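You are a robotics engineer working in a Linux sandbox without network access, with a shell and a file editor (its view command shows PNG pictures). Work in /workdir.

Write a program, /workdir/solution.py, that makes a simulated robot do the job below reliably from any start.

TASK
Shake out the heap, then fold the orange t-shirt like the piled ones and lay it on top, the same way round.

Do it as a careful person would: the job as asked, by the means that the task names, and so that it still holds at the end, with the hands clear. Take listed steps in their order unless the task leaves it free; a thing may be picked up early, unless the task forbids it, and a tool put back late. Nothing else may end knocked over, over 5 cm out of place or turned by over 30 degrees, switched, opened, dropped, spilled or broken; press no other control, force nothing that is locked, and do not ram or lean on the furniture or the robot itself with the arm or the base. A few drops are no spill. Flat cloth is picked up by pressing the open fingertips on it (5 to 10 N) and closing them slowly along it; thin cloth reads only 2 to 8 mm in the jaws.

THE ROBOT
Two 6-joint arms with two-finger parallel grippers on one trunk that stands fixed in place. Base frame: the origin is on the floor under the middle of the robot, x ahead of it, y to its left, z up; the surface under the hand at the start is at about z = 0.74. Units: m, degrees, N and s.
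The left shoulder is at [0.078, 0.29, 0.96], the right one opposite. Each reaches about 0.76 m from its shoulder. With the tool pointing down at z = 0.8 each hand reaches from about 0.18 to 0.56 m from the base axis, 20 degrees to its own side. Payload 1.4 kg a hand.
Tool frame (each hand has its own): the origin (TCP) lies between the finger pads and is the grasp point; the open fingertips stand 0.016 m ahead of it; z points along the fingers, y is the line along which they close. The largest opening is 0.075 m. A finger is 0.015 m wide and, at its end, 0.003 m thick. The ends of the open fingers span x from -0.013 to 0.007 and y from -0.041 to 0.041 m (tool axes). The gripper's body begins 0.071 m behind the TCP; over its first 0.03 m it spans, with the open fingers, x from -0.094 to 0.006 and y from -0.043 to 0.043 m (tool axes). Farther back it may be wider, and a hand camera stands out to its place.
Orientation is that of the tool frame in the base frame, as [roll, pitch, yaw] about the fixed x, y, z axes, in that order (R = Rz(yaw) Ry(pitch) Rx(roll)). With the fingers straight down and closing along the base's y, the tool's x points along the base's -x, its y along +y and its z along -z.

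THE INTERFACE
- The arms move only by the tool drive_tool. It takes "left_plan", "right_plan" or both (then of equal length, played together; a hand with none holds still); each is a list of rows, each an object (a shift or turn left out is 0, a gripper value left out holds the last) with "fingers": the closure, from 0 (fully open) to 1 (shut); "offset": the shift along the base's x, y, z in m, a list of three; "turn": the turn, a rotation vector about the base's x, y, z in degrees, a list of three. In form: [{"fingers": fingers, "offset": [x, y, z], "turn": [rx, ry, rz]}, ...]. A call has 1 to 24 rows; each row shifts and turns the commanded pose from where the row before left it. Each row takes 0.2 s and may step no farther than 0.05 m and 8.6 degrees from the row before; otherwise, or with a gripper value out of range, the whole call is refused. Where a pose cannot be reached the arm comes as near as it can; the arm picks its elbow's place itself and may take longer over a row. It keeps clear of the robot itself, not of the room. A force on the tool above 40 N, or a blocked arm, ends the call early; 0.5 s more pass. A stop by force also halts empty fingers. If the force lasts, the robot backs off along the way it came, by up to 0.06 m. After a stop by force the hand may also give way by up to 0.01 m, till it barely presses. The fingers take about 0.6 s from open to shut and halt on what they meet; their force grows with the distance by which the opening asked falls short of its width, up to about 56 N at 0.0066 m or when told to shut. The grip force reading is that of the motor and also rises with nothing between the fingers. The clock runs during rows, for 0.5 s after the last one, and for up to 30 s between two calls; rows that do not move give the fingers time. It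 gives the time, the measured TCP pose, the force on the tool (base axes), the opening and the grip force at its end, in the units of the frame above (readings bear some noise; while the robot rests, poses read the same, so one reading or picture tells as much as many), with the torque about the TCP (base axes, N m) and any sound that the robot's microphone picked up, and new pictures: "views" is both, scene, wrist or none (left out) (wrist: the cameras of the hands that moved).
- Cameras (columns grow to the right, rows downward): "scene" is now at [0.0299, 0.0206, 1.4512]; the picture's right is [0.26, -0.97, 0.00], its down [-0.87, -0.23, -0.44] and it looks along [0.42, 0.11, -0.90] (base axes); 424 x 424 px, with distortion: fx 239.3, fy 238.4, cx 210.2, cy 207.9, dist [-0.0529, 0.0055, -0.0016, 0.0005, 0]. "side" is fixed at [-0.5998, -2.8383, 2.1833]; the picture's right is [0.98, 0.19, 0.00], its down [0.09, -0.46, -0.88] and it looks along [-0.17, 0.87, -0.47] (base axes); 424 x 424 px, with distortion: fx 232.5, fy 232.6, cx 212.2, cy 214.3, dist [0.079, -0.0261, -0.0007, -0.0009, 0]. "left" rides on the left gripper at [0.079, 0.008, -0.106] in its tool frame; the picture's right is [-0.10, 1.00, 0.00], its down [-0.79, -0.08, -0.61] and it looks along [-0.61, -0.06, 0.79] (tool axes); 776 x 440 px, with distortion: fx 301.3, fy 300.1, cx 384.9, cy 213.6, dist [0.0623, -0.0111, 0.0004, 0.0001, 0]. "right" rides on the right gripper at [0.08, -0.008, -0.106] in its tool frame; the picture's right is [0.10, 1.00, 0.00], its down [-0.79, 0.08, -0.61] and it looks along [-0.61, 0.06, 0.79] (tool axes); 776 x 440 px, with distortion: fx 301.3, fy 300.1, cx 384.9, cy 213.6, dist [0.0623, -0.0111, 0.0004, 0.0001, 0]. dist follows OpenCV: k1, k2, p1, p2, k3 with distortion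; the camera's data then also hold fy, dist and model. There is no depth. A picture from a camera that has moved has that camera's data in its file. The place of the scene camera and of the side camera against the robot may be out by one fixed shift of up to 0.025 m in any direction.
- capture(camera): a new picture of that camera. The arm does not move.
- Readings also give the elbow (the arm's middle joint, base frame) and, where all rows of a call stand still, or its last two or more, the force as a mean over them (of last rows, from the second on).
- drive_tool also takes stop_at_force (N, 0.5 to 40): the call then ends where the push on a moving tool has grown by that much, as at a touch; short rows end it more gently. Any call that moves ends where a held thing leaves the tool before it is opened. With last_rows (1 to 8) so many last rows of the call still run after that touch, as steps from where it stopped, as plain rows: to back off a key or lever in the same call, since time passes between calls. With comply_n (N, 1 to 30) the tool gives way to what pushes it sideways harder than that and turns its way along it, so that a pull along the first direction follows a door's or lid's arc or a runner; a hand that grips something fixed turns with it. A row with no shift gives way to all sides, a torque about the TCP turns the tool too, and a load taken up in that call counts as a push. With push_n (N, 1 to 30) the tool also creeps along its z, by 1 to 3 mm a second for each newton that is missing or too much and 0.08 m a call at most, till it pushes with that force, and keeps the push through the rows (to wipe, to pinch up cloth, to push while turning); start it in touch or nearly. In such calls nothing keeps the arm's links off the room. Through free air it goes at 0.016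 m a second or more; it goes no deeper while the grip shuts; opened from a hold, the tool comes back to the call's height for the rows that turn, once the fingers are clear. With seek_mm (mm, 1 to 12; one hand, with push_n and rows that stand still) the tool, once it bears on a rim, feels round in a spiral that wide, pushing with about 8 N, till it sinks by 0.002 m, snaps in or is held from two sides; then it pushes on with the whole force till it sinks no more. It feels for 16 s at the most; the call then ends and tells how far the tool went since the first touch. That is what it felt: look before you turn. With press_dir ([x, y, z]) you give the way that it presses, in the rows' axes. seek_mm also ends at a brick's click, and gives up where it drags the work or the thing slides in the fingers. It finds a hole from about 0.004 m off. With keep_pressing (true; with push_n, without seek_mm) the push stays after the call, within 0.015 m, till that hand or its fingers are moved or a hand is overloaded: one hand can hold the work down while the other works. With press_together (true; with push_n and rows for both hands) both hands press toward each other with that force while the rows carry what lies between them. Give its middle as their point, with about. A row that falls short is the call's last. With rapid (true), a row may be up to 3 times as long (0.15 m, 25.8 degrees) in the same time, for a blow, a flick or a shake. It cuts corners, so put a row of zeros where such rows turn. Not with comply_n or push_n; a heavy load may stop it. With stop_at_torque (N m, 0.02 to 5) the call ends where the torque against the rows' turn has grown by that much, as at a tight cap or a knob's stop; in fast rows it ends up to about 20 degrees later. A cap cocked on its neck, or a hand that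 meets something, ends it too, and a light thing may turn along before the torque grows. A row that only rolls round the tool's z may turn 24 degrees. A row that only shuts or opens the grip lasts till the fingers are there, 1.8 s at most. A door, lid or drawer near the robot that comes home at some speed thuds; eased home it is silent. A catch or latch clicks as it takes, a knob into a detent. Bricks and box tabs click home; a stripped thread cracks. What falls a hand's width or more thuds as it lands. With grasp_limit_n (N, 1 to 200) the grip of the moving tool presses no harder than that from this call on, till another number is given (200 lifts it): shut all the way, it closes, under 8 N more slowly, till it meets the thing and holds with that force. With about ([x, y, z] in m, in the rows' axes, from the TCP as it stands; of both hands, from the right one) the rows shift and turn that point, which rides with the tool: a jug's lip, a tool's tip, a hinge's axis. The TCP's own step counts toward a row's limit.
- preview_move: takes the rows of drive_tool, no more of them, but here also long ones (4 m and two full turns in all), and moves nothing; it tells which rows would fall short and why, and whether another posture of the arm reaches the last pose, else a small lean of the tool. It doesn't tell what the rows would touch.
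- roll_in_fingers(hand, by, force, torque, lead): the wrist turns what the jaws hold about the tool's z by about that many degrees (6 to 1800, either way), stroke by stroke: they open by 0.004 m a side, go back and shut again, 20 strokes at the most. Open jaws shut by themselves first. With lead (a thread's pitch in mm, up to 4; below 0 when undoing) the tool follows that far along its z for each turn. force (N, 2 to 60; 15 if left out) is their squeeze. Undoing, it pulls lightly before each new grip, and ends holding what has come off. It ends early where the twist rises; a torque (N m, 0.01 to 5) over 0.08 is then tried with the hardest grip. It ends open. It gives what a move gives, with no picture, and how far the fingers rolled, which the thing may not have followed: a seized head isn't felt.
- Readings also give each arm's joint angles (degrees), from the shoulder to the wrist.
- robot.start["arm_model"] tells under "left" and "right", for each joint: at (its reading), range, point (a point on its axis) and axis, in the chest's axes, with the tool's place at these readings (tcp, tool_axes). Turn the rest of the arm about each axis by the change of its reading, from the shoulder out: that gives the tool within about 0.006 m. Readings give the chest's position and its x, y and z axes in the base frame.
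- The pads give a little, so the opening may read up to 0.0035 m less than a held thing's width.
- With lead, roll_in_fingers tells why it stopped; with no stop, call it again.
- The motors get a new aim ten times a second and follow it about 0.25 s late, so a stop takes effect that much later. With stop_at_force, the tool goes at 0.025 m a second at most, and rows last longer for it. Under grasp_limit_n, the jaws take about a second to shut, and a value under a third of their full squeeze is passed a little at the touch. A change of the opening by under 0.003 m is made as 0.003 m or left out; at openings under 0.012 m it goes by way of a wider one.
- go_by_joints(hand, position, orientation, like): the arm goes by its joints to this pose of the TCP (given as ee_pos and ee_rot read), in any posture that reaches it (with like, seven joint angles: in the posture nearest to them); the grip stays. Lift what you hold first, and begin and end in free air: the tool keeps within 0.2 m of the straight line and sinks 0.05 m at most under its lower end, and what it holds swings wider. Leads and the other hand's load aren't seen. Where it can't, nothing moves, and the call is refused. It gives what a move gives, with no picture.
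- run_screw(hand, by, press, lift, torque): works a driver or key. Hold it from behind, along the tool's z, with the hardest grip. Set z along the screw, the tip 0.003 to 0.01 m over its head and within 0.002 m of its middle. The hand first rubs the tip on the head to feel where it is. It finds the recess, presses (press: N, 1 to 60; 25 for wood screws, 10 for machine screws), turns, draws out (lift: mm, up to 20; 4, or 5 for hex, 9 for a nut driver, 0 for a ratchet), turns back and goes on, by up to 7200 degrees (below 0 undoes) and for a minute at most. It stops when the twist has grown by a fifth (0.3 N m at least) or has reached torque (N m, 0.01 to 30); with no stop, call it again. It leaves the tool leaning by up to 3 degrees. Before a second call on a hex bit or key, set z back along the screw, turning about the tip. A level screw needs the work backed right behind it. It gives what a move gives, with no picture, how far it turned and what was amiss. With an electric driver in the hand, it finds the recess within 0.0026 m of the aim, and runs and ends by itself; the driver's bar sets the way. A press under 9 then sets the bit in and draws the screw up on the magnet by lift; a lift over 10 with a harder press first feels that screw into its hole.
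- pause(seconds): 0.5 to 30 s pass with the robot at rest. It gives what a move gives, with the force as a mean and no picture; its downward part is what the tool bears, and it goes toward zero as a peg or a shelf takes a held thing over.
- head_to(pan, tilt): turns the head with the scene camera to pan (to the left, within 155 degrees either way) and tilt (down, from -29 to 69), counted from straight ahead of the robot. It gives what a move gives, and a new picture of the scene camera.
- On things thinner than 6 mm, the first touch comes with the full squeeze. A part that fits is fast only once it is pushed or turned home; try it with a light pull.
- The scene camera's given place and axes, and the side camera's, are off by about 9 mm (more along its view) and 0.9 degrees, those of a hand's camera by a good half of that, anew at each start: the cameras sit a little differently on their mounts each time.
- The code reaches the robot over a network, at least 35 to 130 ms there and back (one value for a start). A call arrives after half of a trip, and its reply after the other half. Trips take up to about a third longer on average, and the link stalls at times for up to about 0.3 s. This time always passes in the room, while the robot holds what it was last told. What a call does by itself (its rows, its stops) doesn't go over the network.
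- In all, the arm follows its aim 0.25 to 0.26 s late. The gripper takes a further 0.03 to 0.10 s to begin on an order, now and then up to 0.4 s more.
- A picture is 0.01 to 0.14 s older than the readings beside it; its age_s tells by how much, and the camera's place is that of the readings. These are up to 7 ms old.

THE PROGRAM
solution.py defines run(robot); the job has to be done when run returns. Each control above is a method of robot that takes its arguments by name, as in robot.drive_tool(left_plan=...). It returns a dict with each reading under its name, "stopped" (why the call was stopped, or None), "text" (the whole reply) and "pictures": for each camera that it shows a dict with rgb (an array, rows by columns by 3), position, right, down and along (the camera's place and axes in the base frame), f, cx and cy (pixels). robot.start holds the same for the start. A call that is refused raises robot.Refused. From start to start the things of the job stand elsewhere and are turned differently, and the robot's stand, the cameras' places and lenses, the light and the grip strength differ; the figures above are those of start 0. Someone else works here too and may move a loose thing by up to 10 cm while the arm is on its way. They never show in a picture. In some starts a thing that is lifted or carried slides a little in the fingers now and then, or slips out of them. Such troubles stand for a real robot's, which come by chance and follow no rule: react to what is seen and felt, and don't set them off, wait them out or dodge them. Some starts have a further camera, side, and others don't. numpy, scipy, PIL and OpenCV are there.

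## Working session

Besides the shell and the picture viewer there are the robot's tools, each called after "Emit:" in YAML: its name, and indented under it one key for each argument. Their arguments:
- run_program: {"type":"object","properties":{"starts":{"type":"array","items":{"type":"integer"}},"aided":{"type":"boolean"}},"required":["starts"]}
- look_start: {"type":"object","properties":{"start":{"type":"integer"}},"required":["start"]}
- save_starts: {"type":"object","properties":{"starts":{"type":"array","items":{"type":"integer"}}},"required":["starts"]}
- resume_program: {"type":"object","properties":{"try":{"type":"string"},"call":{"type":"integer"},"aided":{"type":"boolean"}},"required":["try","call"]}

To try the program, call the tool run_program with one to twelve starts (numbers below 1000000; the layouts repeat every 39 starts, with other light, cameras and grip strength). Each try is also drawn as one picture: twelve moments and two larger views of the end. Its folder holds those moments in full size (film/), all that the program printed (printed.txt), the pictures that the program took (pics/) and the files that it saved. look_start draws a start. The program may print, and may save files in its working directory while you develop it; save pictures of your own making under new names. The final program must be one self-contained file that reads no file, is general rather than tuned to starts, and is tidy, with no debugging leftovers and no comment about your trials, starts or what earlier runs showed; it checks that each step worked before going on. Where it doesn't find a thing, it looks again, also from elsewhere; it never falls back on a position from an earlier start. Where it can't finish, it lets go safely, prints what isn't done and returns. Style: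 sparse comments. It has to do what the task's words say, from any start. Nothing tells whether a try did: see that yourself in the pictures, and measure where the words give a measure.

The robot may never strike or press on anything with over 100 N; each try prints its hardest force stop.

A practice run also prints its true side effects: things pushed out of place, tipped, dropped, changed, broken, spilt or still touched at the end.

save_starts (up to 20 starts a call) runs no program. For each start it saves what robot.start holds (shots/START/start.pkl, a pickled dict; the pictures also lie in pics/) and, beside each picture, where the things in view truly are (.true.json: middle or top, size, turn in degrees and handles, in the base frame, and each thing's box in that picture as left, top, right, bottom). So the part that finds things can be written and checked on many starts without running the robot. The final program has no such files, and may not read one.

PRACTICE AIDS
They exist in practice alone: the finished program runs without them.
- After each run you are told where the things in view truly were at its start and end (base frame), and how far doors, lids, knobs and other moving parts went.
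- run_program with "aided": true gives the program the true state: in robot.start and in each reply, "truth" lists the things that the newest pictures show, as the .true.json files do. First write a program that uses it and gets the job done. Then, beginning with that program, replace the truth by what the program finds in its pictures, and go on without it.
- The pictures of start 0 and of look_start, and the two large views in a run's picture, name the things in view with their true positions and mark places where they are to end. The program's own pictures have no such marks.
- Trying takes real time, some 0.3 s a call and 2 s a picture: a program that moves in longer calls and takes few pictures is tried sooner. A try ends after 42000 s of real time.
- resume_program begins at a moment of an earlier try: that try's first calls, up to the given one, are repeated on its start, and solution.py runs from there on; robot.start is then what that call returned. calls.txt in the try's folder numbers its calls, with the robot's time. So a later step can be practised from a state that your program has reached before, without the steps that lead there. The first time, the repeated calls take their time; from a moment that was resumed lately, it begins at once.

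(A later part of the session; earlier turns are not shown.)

Emit:
run_program:
  starts: [0,12,19,14,43,47,44,52]
  aided: true

```text
start 0: the program ran to its end; ended at 119 s after 50 calls; force stops 0; side effects: none; picture: runs/023_start0/film.png
truly, at the start (base frame, m): orange baby t-shirt middle [0.484, 0.076, 0.742], its own corners (two of the hem, then the upper outer ends) [[0.283, 0.18, 0.742], [0.325, -0.085, 0.744], [0.602, -0.117, 0.743], [0.538, 0.296, 0.743]], the middle of its top edge [0.643, 0.1, 0.742], 100% lying open; folded teal t-shirt middle [0.426, -0.403, 0.794], turned -96.0 degrees; folded blue t-shirt middle [0.429, -0.406, 0.774], turned -96.0 degrees; folded cream t-shirt middle [0.426, -0.41, 0.754], turned -97.0 degrees; clothes tray middle [0.428, -0.403, 0.746], turned -96.0 degrees
truly, at the end (base frame, m): orange baby t-shirt middle [0.449, 0.032, 0.75], its own corners (two of the hem, then the upper outer ends) [[0.569, 0.069, 0.779], [0.607, -0.006, 0.752], [0.357, 0.051, 0.75], [0.364, 0.03, 0.77]], the middle of its top edge [0.301, -0.001, 0.742], 45% lying open; folded teal t-shirt middle [0.426, -0.403, 0.794], turned -96.0 degrees; folded blue t-shirt middle [0.429, -0.406, 0.774], turned -96.0 degrees; folded cream t-shirt middle [0.426, -0.41, 0.754], turned -97.0 degrees; clothes tray middle [0.428, -0.403, 0.746], turned -96.0 degrees
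 box (0.454 0.061 -0.7) 0.310 x 0.217
 box (0.458 0.035 9.1) 0.319 x 0.132
FAILED the fingers got no hold of the shirt

start 12: the program ran to its end; ended at 156 s after 59 calls; force stops 0; side effects: none; picture: runs/023_start12/film.png
truly, at the start (base frame, m): orange baby t-shirt middle [0.427, 0.252, 0.742], its own corners (two of the hem, then the upper outer ends) [[0.304, 0.442, 0.742], [0.21, 0.19, 0.744], [0.436, 0.025, 0.743], [0.583, 0.417, 0.743]], the middle of its top edge [0.578, 0.195, 0.742], 100% lying open; folded teal t-shirt middle [0.368, -0.177, 0.794], turned -100.0 degrees; folded blue t-shirt middle [0.371, -0.183, 0.774], turned -99.0 degrees; folded cream t-shirt middle [0.368, -0.186, 0.754], turned -101.0 degrees; clothes tray middle [0.369, -0.176, 0.746], turned -100.0 degrees
truly, at the end (base frame, m): orange baby t-shirt middle [0.367, -0.174, 0.826], its own corners (two of the hem, then the upper outer ends) [[0.424, -0.169, 0.809], [0.395, -0.201, 0.82], [0.378, -0.153, 0.839], [0.363, -0.125, 0.838]], the middle of its top edge [0.436, -0.178, 0.81], 20% lying open
truly, parts that move: pizza box lid turns from 90 (shut) to 0 (open) degrees: 0 at the start, 0 to 0 on the way, 0 at the end
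 box (0.452 0.187 -2.0) 0.329 x 0.207
 box (0.451 0.147 12.2) 0.334 x 0.118
 box (0.559 0.165 12.3) 0.182 x 0.128

start 19: the program ran to its end; ended at 152 s after 64 calls; force stops 0; side effects: none; picture: runs/023_start19/film.png
truly, at the start (base frame, m): orange baby t-shirt middle [0.42, 0.123, 0.742], its own corners (two of the hem, then the upper outer ends) [[0.221, 0.229, 0.742], [0.26, -0.037, 0.744], [0.538, -0.071, 0.743], [0.477, 0.342, 0.743]], the middle of its top edge [0.58, 0.146, 0.742], 100% lying open; folded teal t-shirt middle [0.409, -0.33, 0.794], turned -102.0 degrees; folded blue t-shirt middle [0.412, -0.337, 0.774], turned -101.0 degrees; folded cream t-shirt middle [0.409, -0.34, 0.754], turned -102.0 degrees; clothes tray middle [0.41, -0.329, 0.746], turned -102.0 degrees
truly, at the end (base frame, m): orange baby t-shirt middle [0.423, -0.31, 0.823], its own corners (two of the hem, then the upper outer ends) [[0.464, -0.277, 0.817], [0.45, -0.392, 0.808], [0.408, -0.312, 0.825], [0.477, -0.305, 0.813]], the middle of its top edge [0.449, -0.312, 0.866], 21% lying open; folded teal t-shirt middle [0.412, -0.306, 0.794], turned -101.0 degrees; clothes tray middle [0.41, -0.329, 0.746], turned -102.0 degrees; folded blue t-shirt middle [0.416, -0.313, 0.774], turned -100.0 degrees; folded cream t-shirt middle [0.413, -0.316, 0.754], turned -101.0 degrees
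 box (0.447 0.059 4.4) 0.320 x 0.212
 box (0.460 0.046 14.4) 0.325 x 0.130
 box (0.566 0.068 12.6) 0.156 x 0.134
END c [12. -2.] top 0.881 neck [37.  1.]

start 14: the program ran to its end; ended at 152 s after 61 calls; force stops 0; side effects: none; picture: runs/023_start14/film.png
truly, at the start (base frame, m): orange baby t-shirt middle [0.467, 0.064, 0.742], its own corners (two of the hem, then the upper outer ends) [[0.28, 0.192, 0.742], [0.289, -0.077, 0.744], [0.561, -0.142, 0.743], [0.547, 0.276, 0.743]], the middle of its top edge [0.627, 0.07, 0.742], 100% lying open; folded teal t-shirt middle [0.372, -0.405, 0.794], turned -64.0 degrees; folded blue t-shirt middle [0.374, -0.4, 0.774], turned -64.0 degrees; folded cream t-shirt middle [0.373, -0.403, 0.754], turned -65.0 degrees; clothes tray middle [0.373, -0.404, 0.746], turned -64.0 degrees
truly, at the end (base frame, m): orange baby t-shirt middle [0.384, -0.366, 0.806], its own corners (two of the hem, then the upper outer ends) [[0.353, -0.23, 0.753], [0.439, -0.264, 0.745], [0.447, -0.447, 0.807], [0.444, -0.368, 0.817]], the middle of its top edge [0.414, -0.397, 0.837], 32% lying open; folded teal t-shirt middle [0.372, -0.405, 0.794], turned -64.0 degrees; folded blue t-shirt middle [0.374, -0.4, 0.774], turned -64.0 degrees; folded cream t-shirt middle [0.373, -0.403, 0.754], turned -65.0 degrees; clothes tray middle [0.373, -0.404, 0.746], turned -64.0 degrees
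!! 31 fold_side>let_go ["right hand out of reach, approached as far as the arm can: row 1 (row 1: the arm can't take that pose from this posture; short by 0.0 m and 4.0 degrees)"]
 box (0.441 0.016 13.9) 0.339 x 0.135
 box (0.534 0.041 12.0) 0.164 x 0.149
END c [28. 30.] top 0.861 neck [ 41. -11.]

start 43: the program ran to its end; ended at 78 s after 31 calls; force stops 0; side effects: baby tee is still touched; picture: runs/023_start43/film.png
truly, at the start (base frame, m): orange baby t-shirt middle [0.443, 0.144, 0.742], its own corners (two of the hem, then the upper outer ends) [[0.224, 0.199, 0.742], [0.327, -0.049, 0.744], [0.604, -0.015, 0.743], [0.444, 0.371, 0.743]], the middle of its top edge [0.592, 0.206, 0.742], 100% lying open; folded teal t-shirt middle [0.42, -0.256, 0.794], turned -77.0 degrees; folded blue t-shirt middle [0.424, -0.249, 0.774], turned -77.0 degrees; folded cream t-shirt middle [0.422, -0.252, 0.754], turned -78.0 degrees; clothes tray middle [0.421, -0.255, 0.746], turned -77.0 degrees
truly, at the end (base frame, m): orange baby t-shirt middle [0.438, 0.078, 0.75], its own corners (two of the hem, then the upper outer ends) [[0.599, 0.195, 0.761], [0.599, 0.036, 0.754], [0.364, 0.087, 0.752], [0.394, 0.067, 0.777]], the middle of its top edge [0.283, 0.048, 0.742], 49% lying open; folded blue t-shirt middle [0.424, -0.249, 0.774], turned -77.0 degrees; clothes tray middle [0.421, -0.255, 0.746], turned -77.0 degrees; folded teal t-shirt middle [0.42, -0.256, 0.794], turned -77.0 degrees; folded cream t-shirt middle [0.422, -0.252, 0.754], turned -78.0 degrees; small cog tray middle [0.545, 0.37, 0.476], turned 90.0 degrees; cake tray middle [0.545, -0.275, 0.576], turned -90.0 degrees; birch play board middle [0.545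, 0.07, 0.374], turned 90.0 degrees
 box (0.441 0.096 0.9) 0.324 x 0.208
FAILED the shirt slipped out of the fingers

start 47: the program ran to its end; ended at 57 s after 21 calls; force stops 0; side effects: tee tray was pushed out of place; baby tee is still touched; picture: runs/023_start47/film.png
truly, at the start (base frame, m): orange baby t-shirt middle [0.479, 0.204, 0.742], its own corners (two of the hem, then the upper outer ends) [[0.283, 0.315, 0.742], [0.315, 0.048, 0.744], [0.592, 0.007, 0.743], [0.541, 0.422, 0.743]], the middle of its top edge [0.639, 0.223, 0.742], 100% lying open; folded teal t-shirt middle [0.404, -0.201, 0.794], turned -96.0 degrees; folded blue t-shirt middle [0.407, -0.205, 0.774], turned -96.0 degrees; folded cream t-shirt middle [0.404, -0.208, 0.754], turned -97.0 degrees; clothes tray middle [0.405, -0.201, 0.746], turned -96.0 degrees
truly, at the end (base frame, m): orange baby t-shirt middle [0.441, 0.127, 0.745], its own corners (two of the hem, then the upper outer ends) [[0.592, 0.267, 0.749], [0.606, 0.097, 0.768], [0.351, 0.102, 0.75], [0.319, 0.284, 0.748]], the middle of its top edge [0.294, 0.067, 0.742], 75% lying open; folded blue t-shirt middle [0.417, -0.061, 0.777], turned -71.0 degrees; clothes tray middle [0.413, -0.059, 0.75], turned -71.0 degrees; folded cream t-shirt middle [0.415, -0.063, 0.757], turned -72.0 degrees; folded teal t-shirt middle [0.415, -0.073, 0.798], turned -71.0 degrees; birch play board middle [0.545, 0.12, 0.374], turned 90.0 degrees
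!! 21 fold_side>carry>carry ['stopped in row 14 (right hand): the held thing left the tool; the commanded pose is now the measured one']
FAILED the shirt slipped out of the fingers

start 44: the program ran to its end; ended at 120 s after 50 calls; force stops 0; side effects: none; picture: runs/023_start44/film.png
truly, at the start (base frame, m): orange baby t-shirt middle [0.421, 0.04, 0.742], its own corners (two of the hem, then the upper outer ends) [[0.236, 0.171, 0.742], [0.241, -0.098, 0.744], [0.512, -0.167, 0.743], [0.504, 0.251, 0.743]], the middle of its top edge [0.581, 0.043, 0.742], 100% lying open; folded teal t-shirt middle [0.394, -0.364, 0.794], turned -112.0 degrees; folded blue t-shirt middle [0.396, -0.371, 0.774], turned -112.0 degrees; folded cream t-shirt middle [0.392, -0.372, 0.754], turned -113.0 degrees; clothes tray middle [0.395, -0.363, 0.746], turned -112.0 degrees
truly, at the end (base frame, m): orange baby t-shirt middle [0.448, 0.01, 0.75], its own corners (two of the hem, then the upper outer ends) [[0.604, 0.094, 0.754], [0.612, 0.053, 0.748], [0.378, -0.036, 0.756], [0.377, -0.054, 0.772]], the middle of its top edge [0.299, -0.042, 0.742], 45% lying open; folded teal t-shirt middle [0.394, -0.364, 0.794], turned -112.0 degrees; folded blue t-shirt middle [0.396, -0.371, 0.774], turned -112.0 degrees; folded cream t-shirt middle [0.392, -0.372, 0.754], turned -113.0 degrees; clothes tray middle [0.395, -0.363, 0.746], turned -112.0 degrees
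 box (0.463 0.065 3.1) 0.334 x 0.172
 box (0.472 0.049 7.9) 0.339 x 0.122
FAILED the fingers got no hold of the shirt

start 52: the program ran to its end; ended at 15 s after 6 calls; force stops 0; side effects: none; picture: runs/023_start52/film.png
truly, at the start (base frame, m): orange baby t-shirt middle [0.373, 0.141, 0.742], its own corners (two of the hem, then the upper outer ends) [[0.214, 0.301, 0.742], [0.173, 0.035, 0.744], [0.429, -0.079, 0.743], [0.492, 0.334, 0.743]], the middle of its top edge [0.533, 0.116, 0.742], 100% lying open; folded teal t-shirt middle [0.324, -0.296, 0.794], turned -63.0 degrees; folded blue t-shirt middle [0.325, -0.292, 0.774], turned -62.0 degrees; folded cream t-shirt middle [0.325, -0.295, 0.754], turned -64.0 degrees; clothes tray middle [0.325, -0.295, 0.746], turned -63.0 degrees
truly, at the end (base frame, m): orange baby t-shirt middle [0.373, 0.141, 0.742], its own corners (two of the hem, then the upper outer ends) [[0.214, 0.301, 0.742], [0.173, 0.035, 0.744], [0.429, -0.079, 0.743], [0.492, 0.334, 0.743]], the middle of its top edge [0.533, 0.116, 0.742], 100% lying open; folded teal t-shirt middle [0.324, -0.296, 0.794], turned -63.0 degrees; folded blue t-shirt middle [0.325, -0.292, 0.774], turned -62.0 degrees; folded cream t-shirt middle [0.325, -0.295, 0.754], turned -64.0 degrees; clothes tray middle [0.325, -0.295, 0.746], turned -63.0 degrees
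!! 5 shake_out>take>travel ["right hand out of reach, approached as far as the arm can: row 13 (row 13: the arm would meet the robot's body; short by 0.023 m and 6.0 degrees)"]
!! 6 shake_out>take>travel ["right hand out of reach, approached as far as the arm can: row 1 (row 1: the arm would meet the robot's body; short by 0.026 m and 6.0 degrees)"]
FAILED the hands could not get to their place
```

```bash
cd /workdir && ls dev && cat dev/p1_base.py && cat dev/p2_arm.py
```

```text
cl.py
dbg.py
dry.py
e1.py
e10.py
e11.py
e12.py
e13.py
e2.py
e3.py
e4.py
e5.py
e6.py
e7.py
e8.py
e9.py
ev.py
fitc.py
fitc2.py
fitk.py
kin.py
lib0.py
lib1.py
lib2.py
mk.sh
mont.py
p1_base.py
p2_arm.py
p2_old.py
p3_old.py
p3_see.py
p4_hang.py
p4_job.py
p4_old.py
pk.sh
reach.py
reach2.py
reach3.py
seq.py
sm.py
st.py
sv.py
t1.py
tops.py
tpl.py
v.py
vis.py
wfit.py
"""Shakes out the orange t-shirt, folds it like the piled ones and lays it on their pile."""
import copy

import cv2
import numpy as np
from scipy.ndimage import binary_fill_holes, distance_transform_edt
from scipy.optimize import least_squares
from scipy.spatial.distance import cdist
from scipy.spatial.transform import Rotation

HANDS = ('left', 'right')
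SIDE = {'left': 1, 'right': -1}
UP = np.array([0., 0., 1.])
TABLE = 0.74
PILE_TOP = 0.804
TIP = 0.016


class Failed(Exception):
    """A step did not work."""


def vec(*values):
    return np.array(values, float)


def dot(a, b):
    return (a * b).sum(-1, keepdims=True)


def unit(degrees):
    return vec(np.cos(np.radians(degrees)), np.sin(np.radians(degrees)), 0)


def turn(degrees):
    return Rotation.from_rotvec(np.array(degrees, float), degrees=True).as_matrix()


def turn_between(start, end):
    return Rotation.from_matrix(end @ start.T).as_rotvec(degrees=True)


def facing(heading, lean=0, tilt=0):
    """Fingers down, closing across the heading; lean swings them ahead, tilt to the left."""
    return turn([0, 0, heading]) @ turn([tilt, 0, 0]) @ turn([0, -lean, 0]) @ np.diag([-1., 1, -1])


class Frame:
    """A place on the table, with its first axis toward the collar and its second to the left."""

    def __init__(self, x, y, angle):
        self.x, self.y, self.angle = x, y, angle
        self.axes = np.array([unit(angle), unit(angle + 90), UP])

    def __call__(self, along, across, z=0.):
        return self.world(vec(along, across, z))

    def world(self, points):
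        return vec(self.x, self.y, 0) + points @ self.axes

    def local(self, points):
        return (points - vec(self.x, self.y, 0)) @ self.axes.T

    def moved(self, along=0., across=0., angle=0.):
        return Frame(*self(along, across)[:2], self.angle + angle)

    def toward(self, other, share):
        return Frame(*(a + (b - a) * share for a, b in
                       ((self.x, other.x), (self.y, other.y), (self.angle, other.angle))))


# ---------------------------------------------------------------- arms

LINKS = (0.264, 0.2522, 0.0739, 0.1825)
KINK = 13.75
JOINT_LOW, JOINT_HIGH = vec(-150, -84, 30, -83, -70, -112), vec(150, 114, 165, 83, 70, 112)
STIFFNESS = vec(80, 78, 80, 15, 12, 12)
RADII = vec(*[.035] * 4, .05, .04, .04, .04, .045, .035, .04, .035, .04, .05, .03, .025)
HAND_BALLS, BULKY = slice(-7, None), [-4, -3, -1]
TRUNK_FRONT, TRUNK_TOP = 0.175, 0.865
LEEWAY = np.array([(lean, tilt, yaw) for lean in range(-40, 41, 5) for tilt in range(-45, 46, 9)
                   for yaw in range(-30, 31, 10)], float)


class Posture:
    """Joints and covering balls of an arm with its fingertips at tip; takes many attitudes at once."""

    def __init__(self, hand, tip, attitude):
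        x, z = attitude[..., 0], attitude[..., 2]
        base = vec(.06, .3 * SIDE[hand], .96)
        wrist = tip - LINKS[3] * z - .044 * x
        out = (wrist - base) * vec(1, 1, 0)
        out /= np.sqrt(dot(out, out))
        across = np.cross(UP, out)
        last = z - across * dot(z, across)
        last /= np.sqrt(dot(last, last))
        normal = np.cross(last, across)
        shoulder, knuckle = base + .02 * out, wrist - LINKS[2] * last
        span = np.sqrt(dot(knuckle - shoulder, knuckle - shoulder))

        def pitch(v):
            return np.arctan2(dot(v, out), v[..., 2:]) % (2 * np.pi)

        bend = (LINKS[0] ** 2 + span ** 2 - LINKS[1] ** 2) / (2 * LINKS[0] * span)
        upper = pitch(knuckle - shoulder) - np.arccos(np.clip(bend, -1, 1))
        elbow = shoulder + LINKS[0] * (out * np.sin(upper) + UP * np.cos(upper))
        fore = pitch(knuckle - elbow)
        self.joints = vec(0, 0, KINK, -KINK, 0, 0) + np.degrees(np.concatenate(
            [np.arctan2(out[..., 1:2], out[..., :1]), upper, fore - upper, pitch(last) - fore,
             np.arcsin(dot(z, across)), np.arctan2(dot(np.cross(x, normal), z), -dot(normal, x))], -1))
        self.slack = (np.minimum(self.joints - JOINT_LOW, JOINT_HIGH - self.joints).min(-1)
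                      - 1e3 * np.maximum(span[..., 0] - LINKS[0] - LINKS[1], 0))
        self.balls = np.stack([
            *(a + (b - a) * t for a, b in ((shoulder, elbow), (elbow, knuckle)) for t in (0, .25, .5, .75)),
            knuckle, wrist + .04 * normal, wrist + .07 * normal, wrist + .035 * z, tip - .13 * z - .044 * x,
            tip - .11 * z - .05 * x, tip - .05 * z, tip - .122 * z + .08 * x], -2)
        self.pivots = [base, shoulder, elbow, knuckle, wrist, wrist]
        self.hinges = [UP, across, across, across, normal, z]


def pose_of(hand, joints):
    out, across = unit(joints[0]), unit(joints[0] + 90)
    upper, fore, last = (out * np.sin(a) + UP * np.cos(a) for a in
                         np.radians(np.cumsum(joints[1:4]) - vec(0, KINK, 0)))
    z = last * np.cos(np.radians(joints[4])) + across * np.sin(np.radians(joints[4]))
    x = turn(z * joints[5]) @ np.cross(across, last)
    wrist = vec(.06, .3 * SIDE[hand], .96) + .02 * out + vec(*LINKS[:3]) @ np.array([upper, fore, last])
    return wrist + LINKS[3] * z + .044 * x, np.column_stack([x, np.cross(z, x), z])


def pressing(hand, tip, attitude, force):
    """The command under which the soft joints press the fingertips down at tip with that force."""
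    arm = Posture(hand, tip, attitude)
    hinges = np.array(arm.hinges)
    levers = np.cross(hinges, tip - np.array(arm.pivots))
    give = levers @ (-force * UP) / STIFFNESS
    return tip + give @ levers, turn(np.degrees(give @ hinges)) @ attitude


def gaps(left, right):
    apart = cdist(left.reshape(-1, 3), right.reshape(-1, 3)).reshape(*left.shape[:2], *right.shape[:2])
    return (apart - RADII[:, None, None] - RADII).min((1, 3))


def attitudes(hand, tip, wish, level, pile):
    """The least costly attitudes near the wished one, with their costs and covering balls."""
    leeway = LEEWAY[LEEWAY[:, 1] == 0] if level else LEEWAY
    options = (turn(np.outer(leeway[:, 2], UP)) @ wish @ turn(np.outer(leeway[:, 0], [0, -1, 0]))
               @ turn(np.outer(leeway[:, 1], [1, 0, 0])))
    arm = Posture(hand, tip, options)
    bulky = arm.balls[:, BULKY]
    ground = TABLE + .01
    if pile is not None:
        ground = np.where(np.linalg.norm(pile.local(bulky)[..., :2], axis=-1) < .14, PILE_TOP + .01, ground)
    above = (bulky[..., 2] - RADII[BULKY] - ground).min(1)
    off_trunk = (np.hypot(np.maximum(arm.balls[:, HAND_BALLS, 0] - TRUNK_FRONT, 0),
                          np.maximum(arm.balls[:, HAND_BALLS, 2] - TRUNK_TOP, 0)) - RADII[HAND_BALLS]).min(1)
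    cost = (leeway ** 2 @ vec(1, 1, 4 if level else 2) + 1e3 * np.maximum((7 if level else 2) - arm.slack, 0)
            + 1e6 * np.maximum(-np.minimum(above, off_trunk), 0))
    best = np.argsort(cost)[:200]
    return cost[best], options[best], arm.balls[best]


def compromise(wish, level=False, pile=None):
    """Keeps the fingertips where wished and turns the hands so that the arms get there: poses and cost."""
    options = [attitudes(hand, *wish[hand], level, pile) for hand in wish]
    total = options[0][0]
    if len(wish) == 2:
        total = total[:, None] + options[1][0] + 2e5 * np.maximum(.036 - gaps(options[0][2], options[1][2]), 0)
    picks = np.unravel_index(total.argmin(), total.shape)
    return {hand: (wish[hand][0], option[1][i]) for hand, option, i in zip(wish, options, picks)}, total.min()


def arrange(wish, level=False, pile=None):
    return compromise(wish, level, pile)[0]


def shifted(poses, offset):
    return {hand: (tip + (offset[hand] if isinstance(offset, dict) else offset), attitude)
            for hand, (tip, attitude) in poses.items()}


def parted(poses, distance):
    """The poses with each hand that much farther from the other one."""
    line = poses['left'][0] - poses['right'][0]
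    return shifted(poses, {hand: line / np.linalg.norm(line) * distance * SIDE[hand] for hand in HANDS})


def jaws(poses, opening):
    """The poses at which the lower fingertips of tilted jaws, that far open, lie at the given ones."""
    return shifted(poses, {hand: attitude[:, 1] * np.sign(attitude[2, 1]) * opening / 2
                           for hand, (_, attitude) in poses.items()})


class Arms:
    """Moves the hands by poses: {hand: (fingertip position, attitude)}."""

    PARKED = {'left': (vec(.25, .52, .96), facing(0, 10)), 'right': (vec(.2, -.58, .98), facing(-40))}

    def __init__(self, robot):
        self.robot, self.reading = robot, robot.start
        self.aim = {hand: self.pose(hand) for hand in HANDS}

    def pose(self, hand):
        attitude = Rotation.from_euler('xyz', self.reading[hand + '_ee_rot'], degrees=True).as_matrix()
        return np.array(self.reading[hand + '_ee_pos']) + TIP * attitude[:, 2], attitude

    def holds(self, hand):
        return .0007 < self.reading[hand + '_finger_gap'] < .02

    def play(self, steps, openings=None, views=None, **options):
        """Runs one row a step and returns how many steps were left undone."""
        for first in range(0, len(steps), 24):
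            plans = {hand + '_plan': [] for hand in steps[0]}
            for i, step in enumerate(steps[first:first + 24], first):
                for hand, (tip, attitude) in step.items():
                    tip0, attitude0 = self.aim[hand]
                    row = {'offset': (tip - tip0 - TIP * (attitude - attitude0)[:, 2]).tolist(),
                           'turn': turn_between(attitude0, attitude).tolist()}
                    if openings is not None:
                        row['fingers'] = float(1 - openings[min(i, len(openings) - 1)] / .075)
                    plans[hand + '_plan'].append(row)
                    self.aim[hand] = tip, attitude
            if views and first + 24 >= len(steps):
                options['views'] = views
            self.reading = self.robot.drive_tool(**plans, **options)
            if self.reading['stopped'] or 'short by' in self.reading['text']:
                self.aim.update({hand: self.pose(hand) for hand in steps[0]})
                return len(steps) - first
        return 0

    def route(self, ways, speed, rate=40):
        keys = [{hand: self.aim[hand] for hand in ways[0]}, *ways]
        turns = [{h: turn_between(a[h][1], b[h][1]) for h in b} for a, b in zip(keys, ways)]
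        times = np.cumsum([0] + [
            max(max(np.linalg.norm(b[h][0] - a[h][0]) / speed, np.linalg.norm(t[h]) / rate, 1e-6) for h in b)
            for a, b, t in zip(keys, ways, turns)])
        steps = []
        for now in np.linspace(0, times[-1], int(times[-1] / .2) + 2)[1:]:
            i = min(np.searchsorted(times, now), len(ways)) - 1
            share = (now - times[i]) / (times[i + 1] - times[i])
            steps.append({h: (tip + (ways[i][h][0] - tip) * share, turn(turns[i][h] * share) @ attitude)
                          for h, (tip, attitude) in keys[i].items()})
        return steps

    def go(self, *ways, speed=.2, rest=0, **options):
        steps = self.route(ways, speed)
        return not self.play(steps + steps[-1:] * rest, **options)

    def travel(self, goal, **options):
        """Goes through free air by even turns of the joints."""
        for _ in range(2):
            ends = {h: (Posture(h, *self.aim[h]).joints, Posture(h, *goal[h]).joints) for h in goal}
            ways = [{h: pose_of(h, a + (b - a) * share) for h, (a, b) in ends.items()}
                    for share in np.linspace(0, 1, 13)[1:-1]]
            if self.go(*ways, goal, speed=.235, **options):
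                return
        raise Failed('the hands could not get to their place')

    def park(self, **options):
        self.travel(self.PARKED, **options)

    def carry(self, *ways, speed=.18, **options):
        """Follows the ways with cloth in both hands, and goes on after a mere hitch."""
        for _ in range(3):
            done = self.go(*ways, speed=speed, **options)
            if not all(map(self.holds, HANDS)):
                raise Failed('the shirt slipped out of the fingers')
            if done:
                return
            distance = [sum(np.linalg.norm(way[h][0] - self.aim[h][0]) for h in HANDS) for way in ways]
            ways = ways[min(np.argmin(distance) + 1, len(ways) - 1):]
        if distance[-1] > .04:
            raise Failed('the hands could not carry the shirt on')

    def press(self, poses, force=6, **options):
        """Lowers the fingertips on to what lies under them."""
        poses = dict(poses)
        for _ in range(4):
            if not self.go({hand: pressing(hand, *pose, force) for hand, pose in poses.items()},
                           speed=.07, rest=2, **options):
                return False
            felt = {h: self.reading.get(h + '_mean force', self.reading[h + '_force'])[2] for h in poses}
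            wrong = [hand for hand in poses if not force - 1.5 < felt[hand] < force + 8]
            if not wrong:
                break
            for hand in wrong:
                tip, attitude = poses[hand]
                height = self.pose(hand)[0][2] - (.002 if felt[hand] < force else 0)
                poses[hand] = vec(tip[0], tip[1], height), attitude
        return True

    def pinch(self, poses, opening):
        """Presses the open fingertips on the cloth and closes them along it."""
        self.go(shifted(poses, UP * .035), openings=[opening])
        if not self.press(poses):
            return False
        self.play([shifted(self.aim, UP * .0015 * (i % 2)) for i in range(7)],
                  openings=[*np.linspace(opening, .015, 6)[1:], 0])
        return all(map(self.holds, HANDS))

    def let_go(self):
        self.play([self.aim], openings=[.03])
        back = shifted(self.aim, {hand: -.035 * attitude[:, 2] for hand, (_, attitude) in self.aim.items()})
        self.go(arrange(back), arrange(shifted(parted(back, .025), UP * .07)), speed=.12)


    def clasp(self, poses, opening, depth):
        """Slides the lower fingertips, which start at poses, under two opposite edges and shuts the jaws there."""
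        self.go(jaws(shifted(poses, UP * .03), opening), openings=[opening])
        if not self.press(jaws(poses, opening), force=3):
            return False
        start = {hand: (vec(*tip[:2], self.pose(hand)[0][2] - abs(attitude[2, 1]) * opening / 2), attitude)
                 for hand, (tip, attitude) in poses.items()}
        end = parted(start, -depth)
        self.go(jaws(shifted(start, -UP * .002), opening), jaws(shifted(end, -UP * .002), opening), speed=.04)
        openings = [*np.linspace(opening, .015, 6)[1:], 0, 0]
        self.play([jaws(end, max(width, .01)) for width in openings], openings=openings)
        return all(map(self.holds, HANDS))

    def unclasp(self):
        lower = jaws(self.aim, -.01)
        self.play([jaws(lower, width) for width in (.02, .03, .03)], openings=[.02, .03])
        out = arrange(shifted(parted(self.aim, .04), UP * .012))
        self.go(out, speed=.06)
        self.go(arrange(shifted(parted(out, .01), UP * .1)), speed=.15)
```

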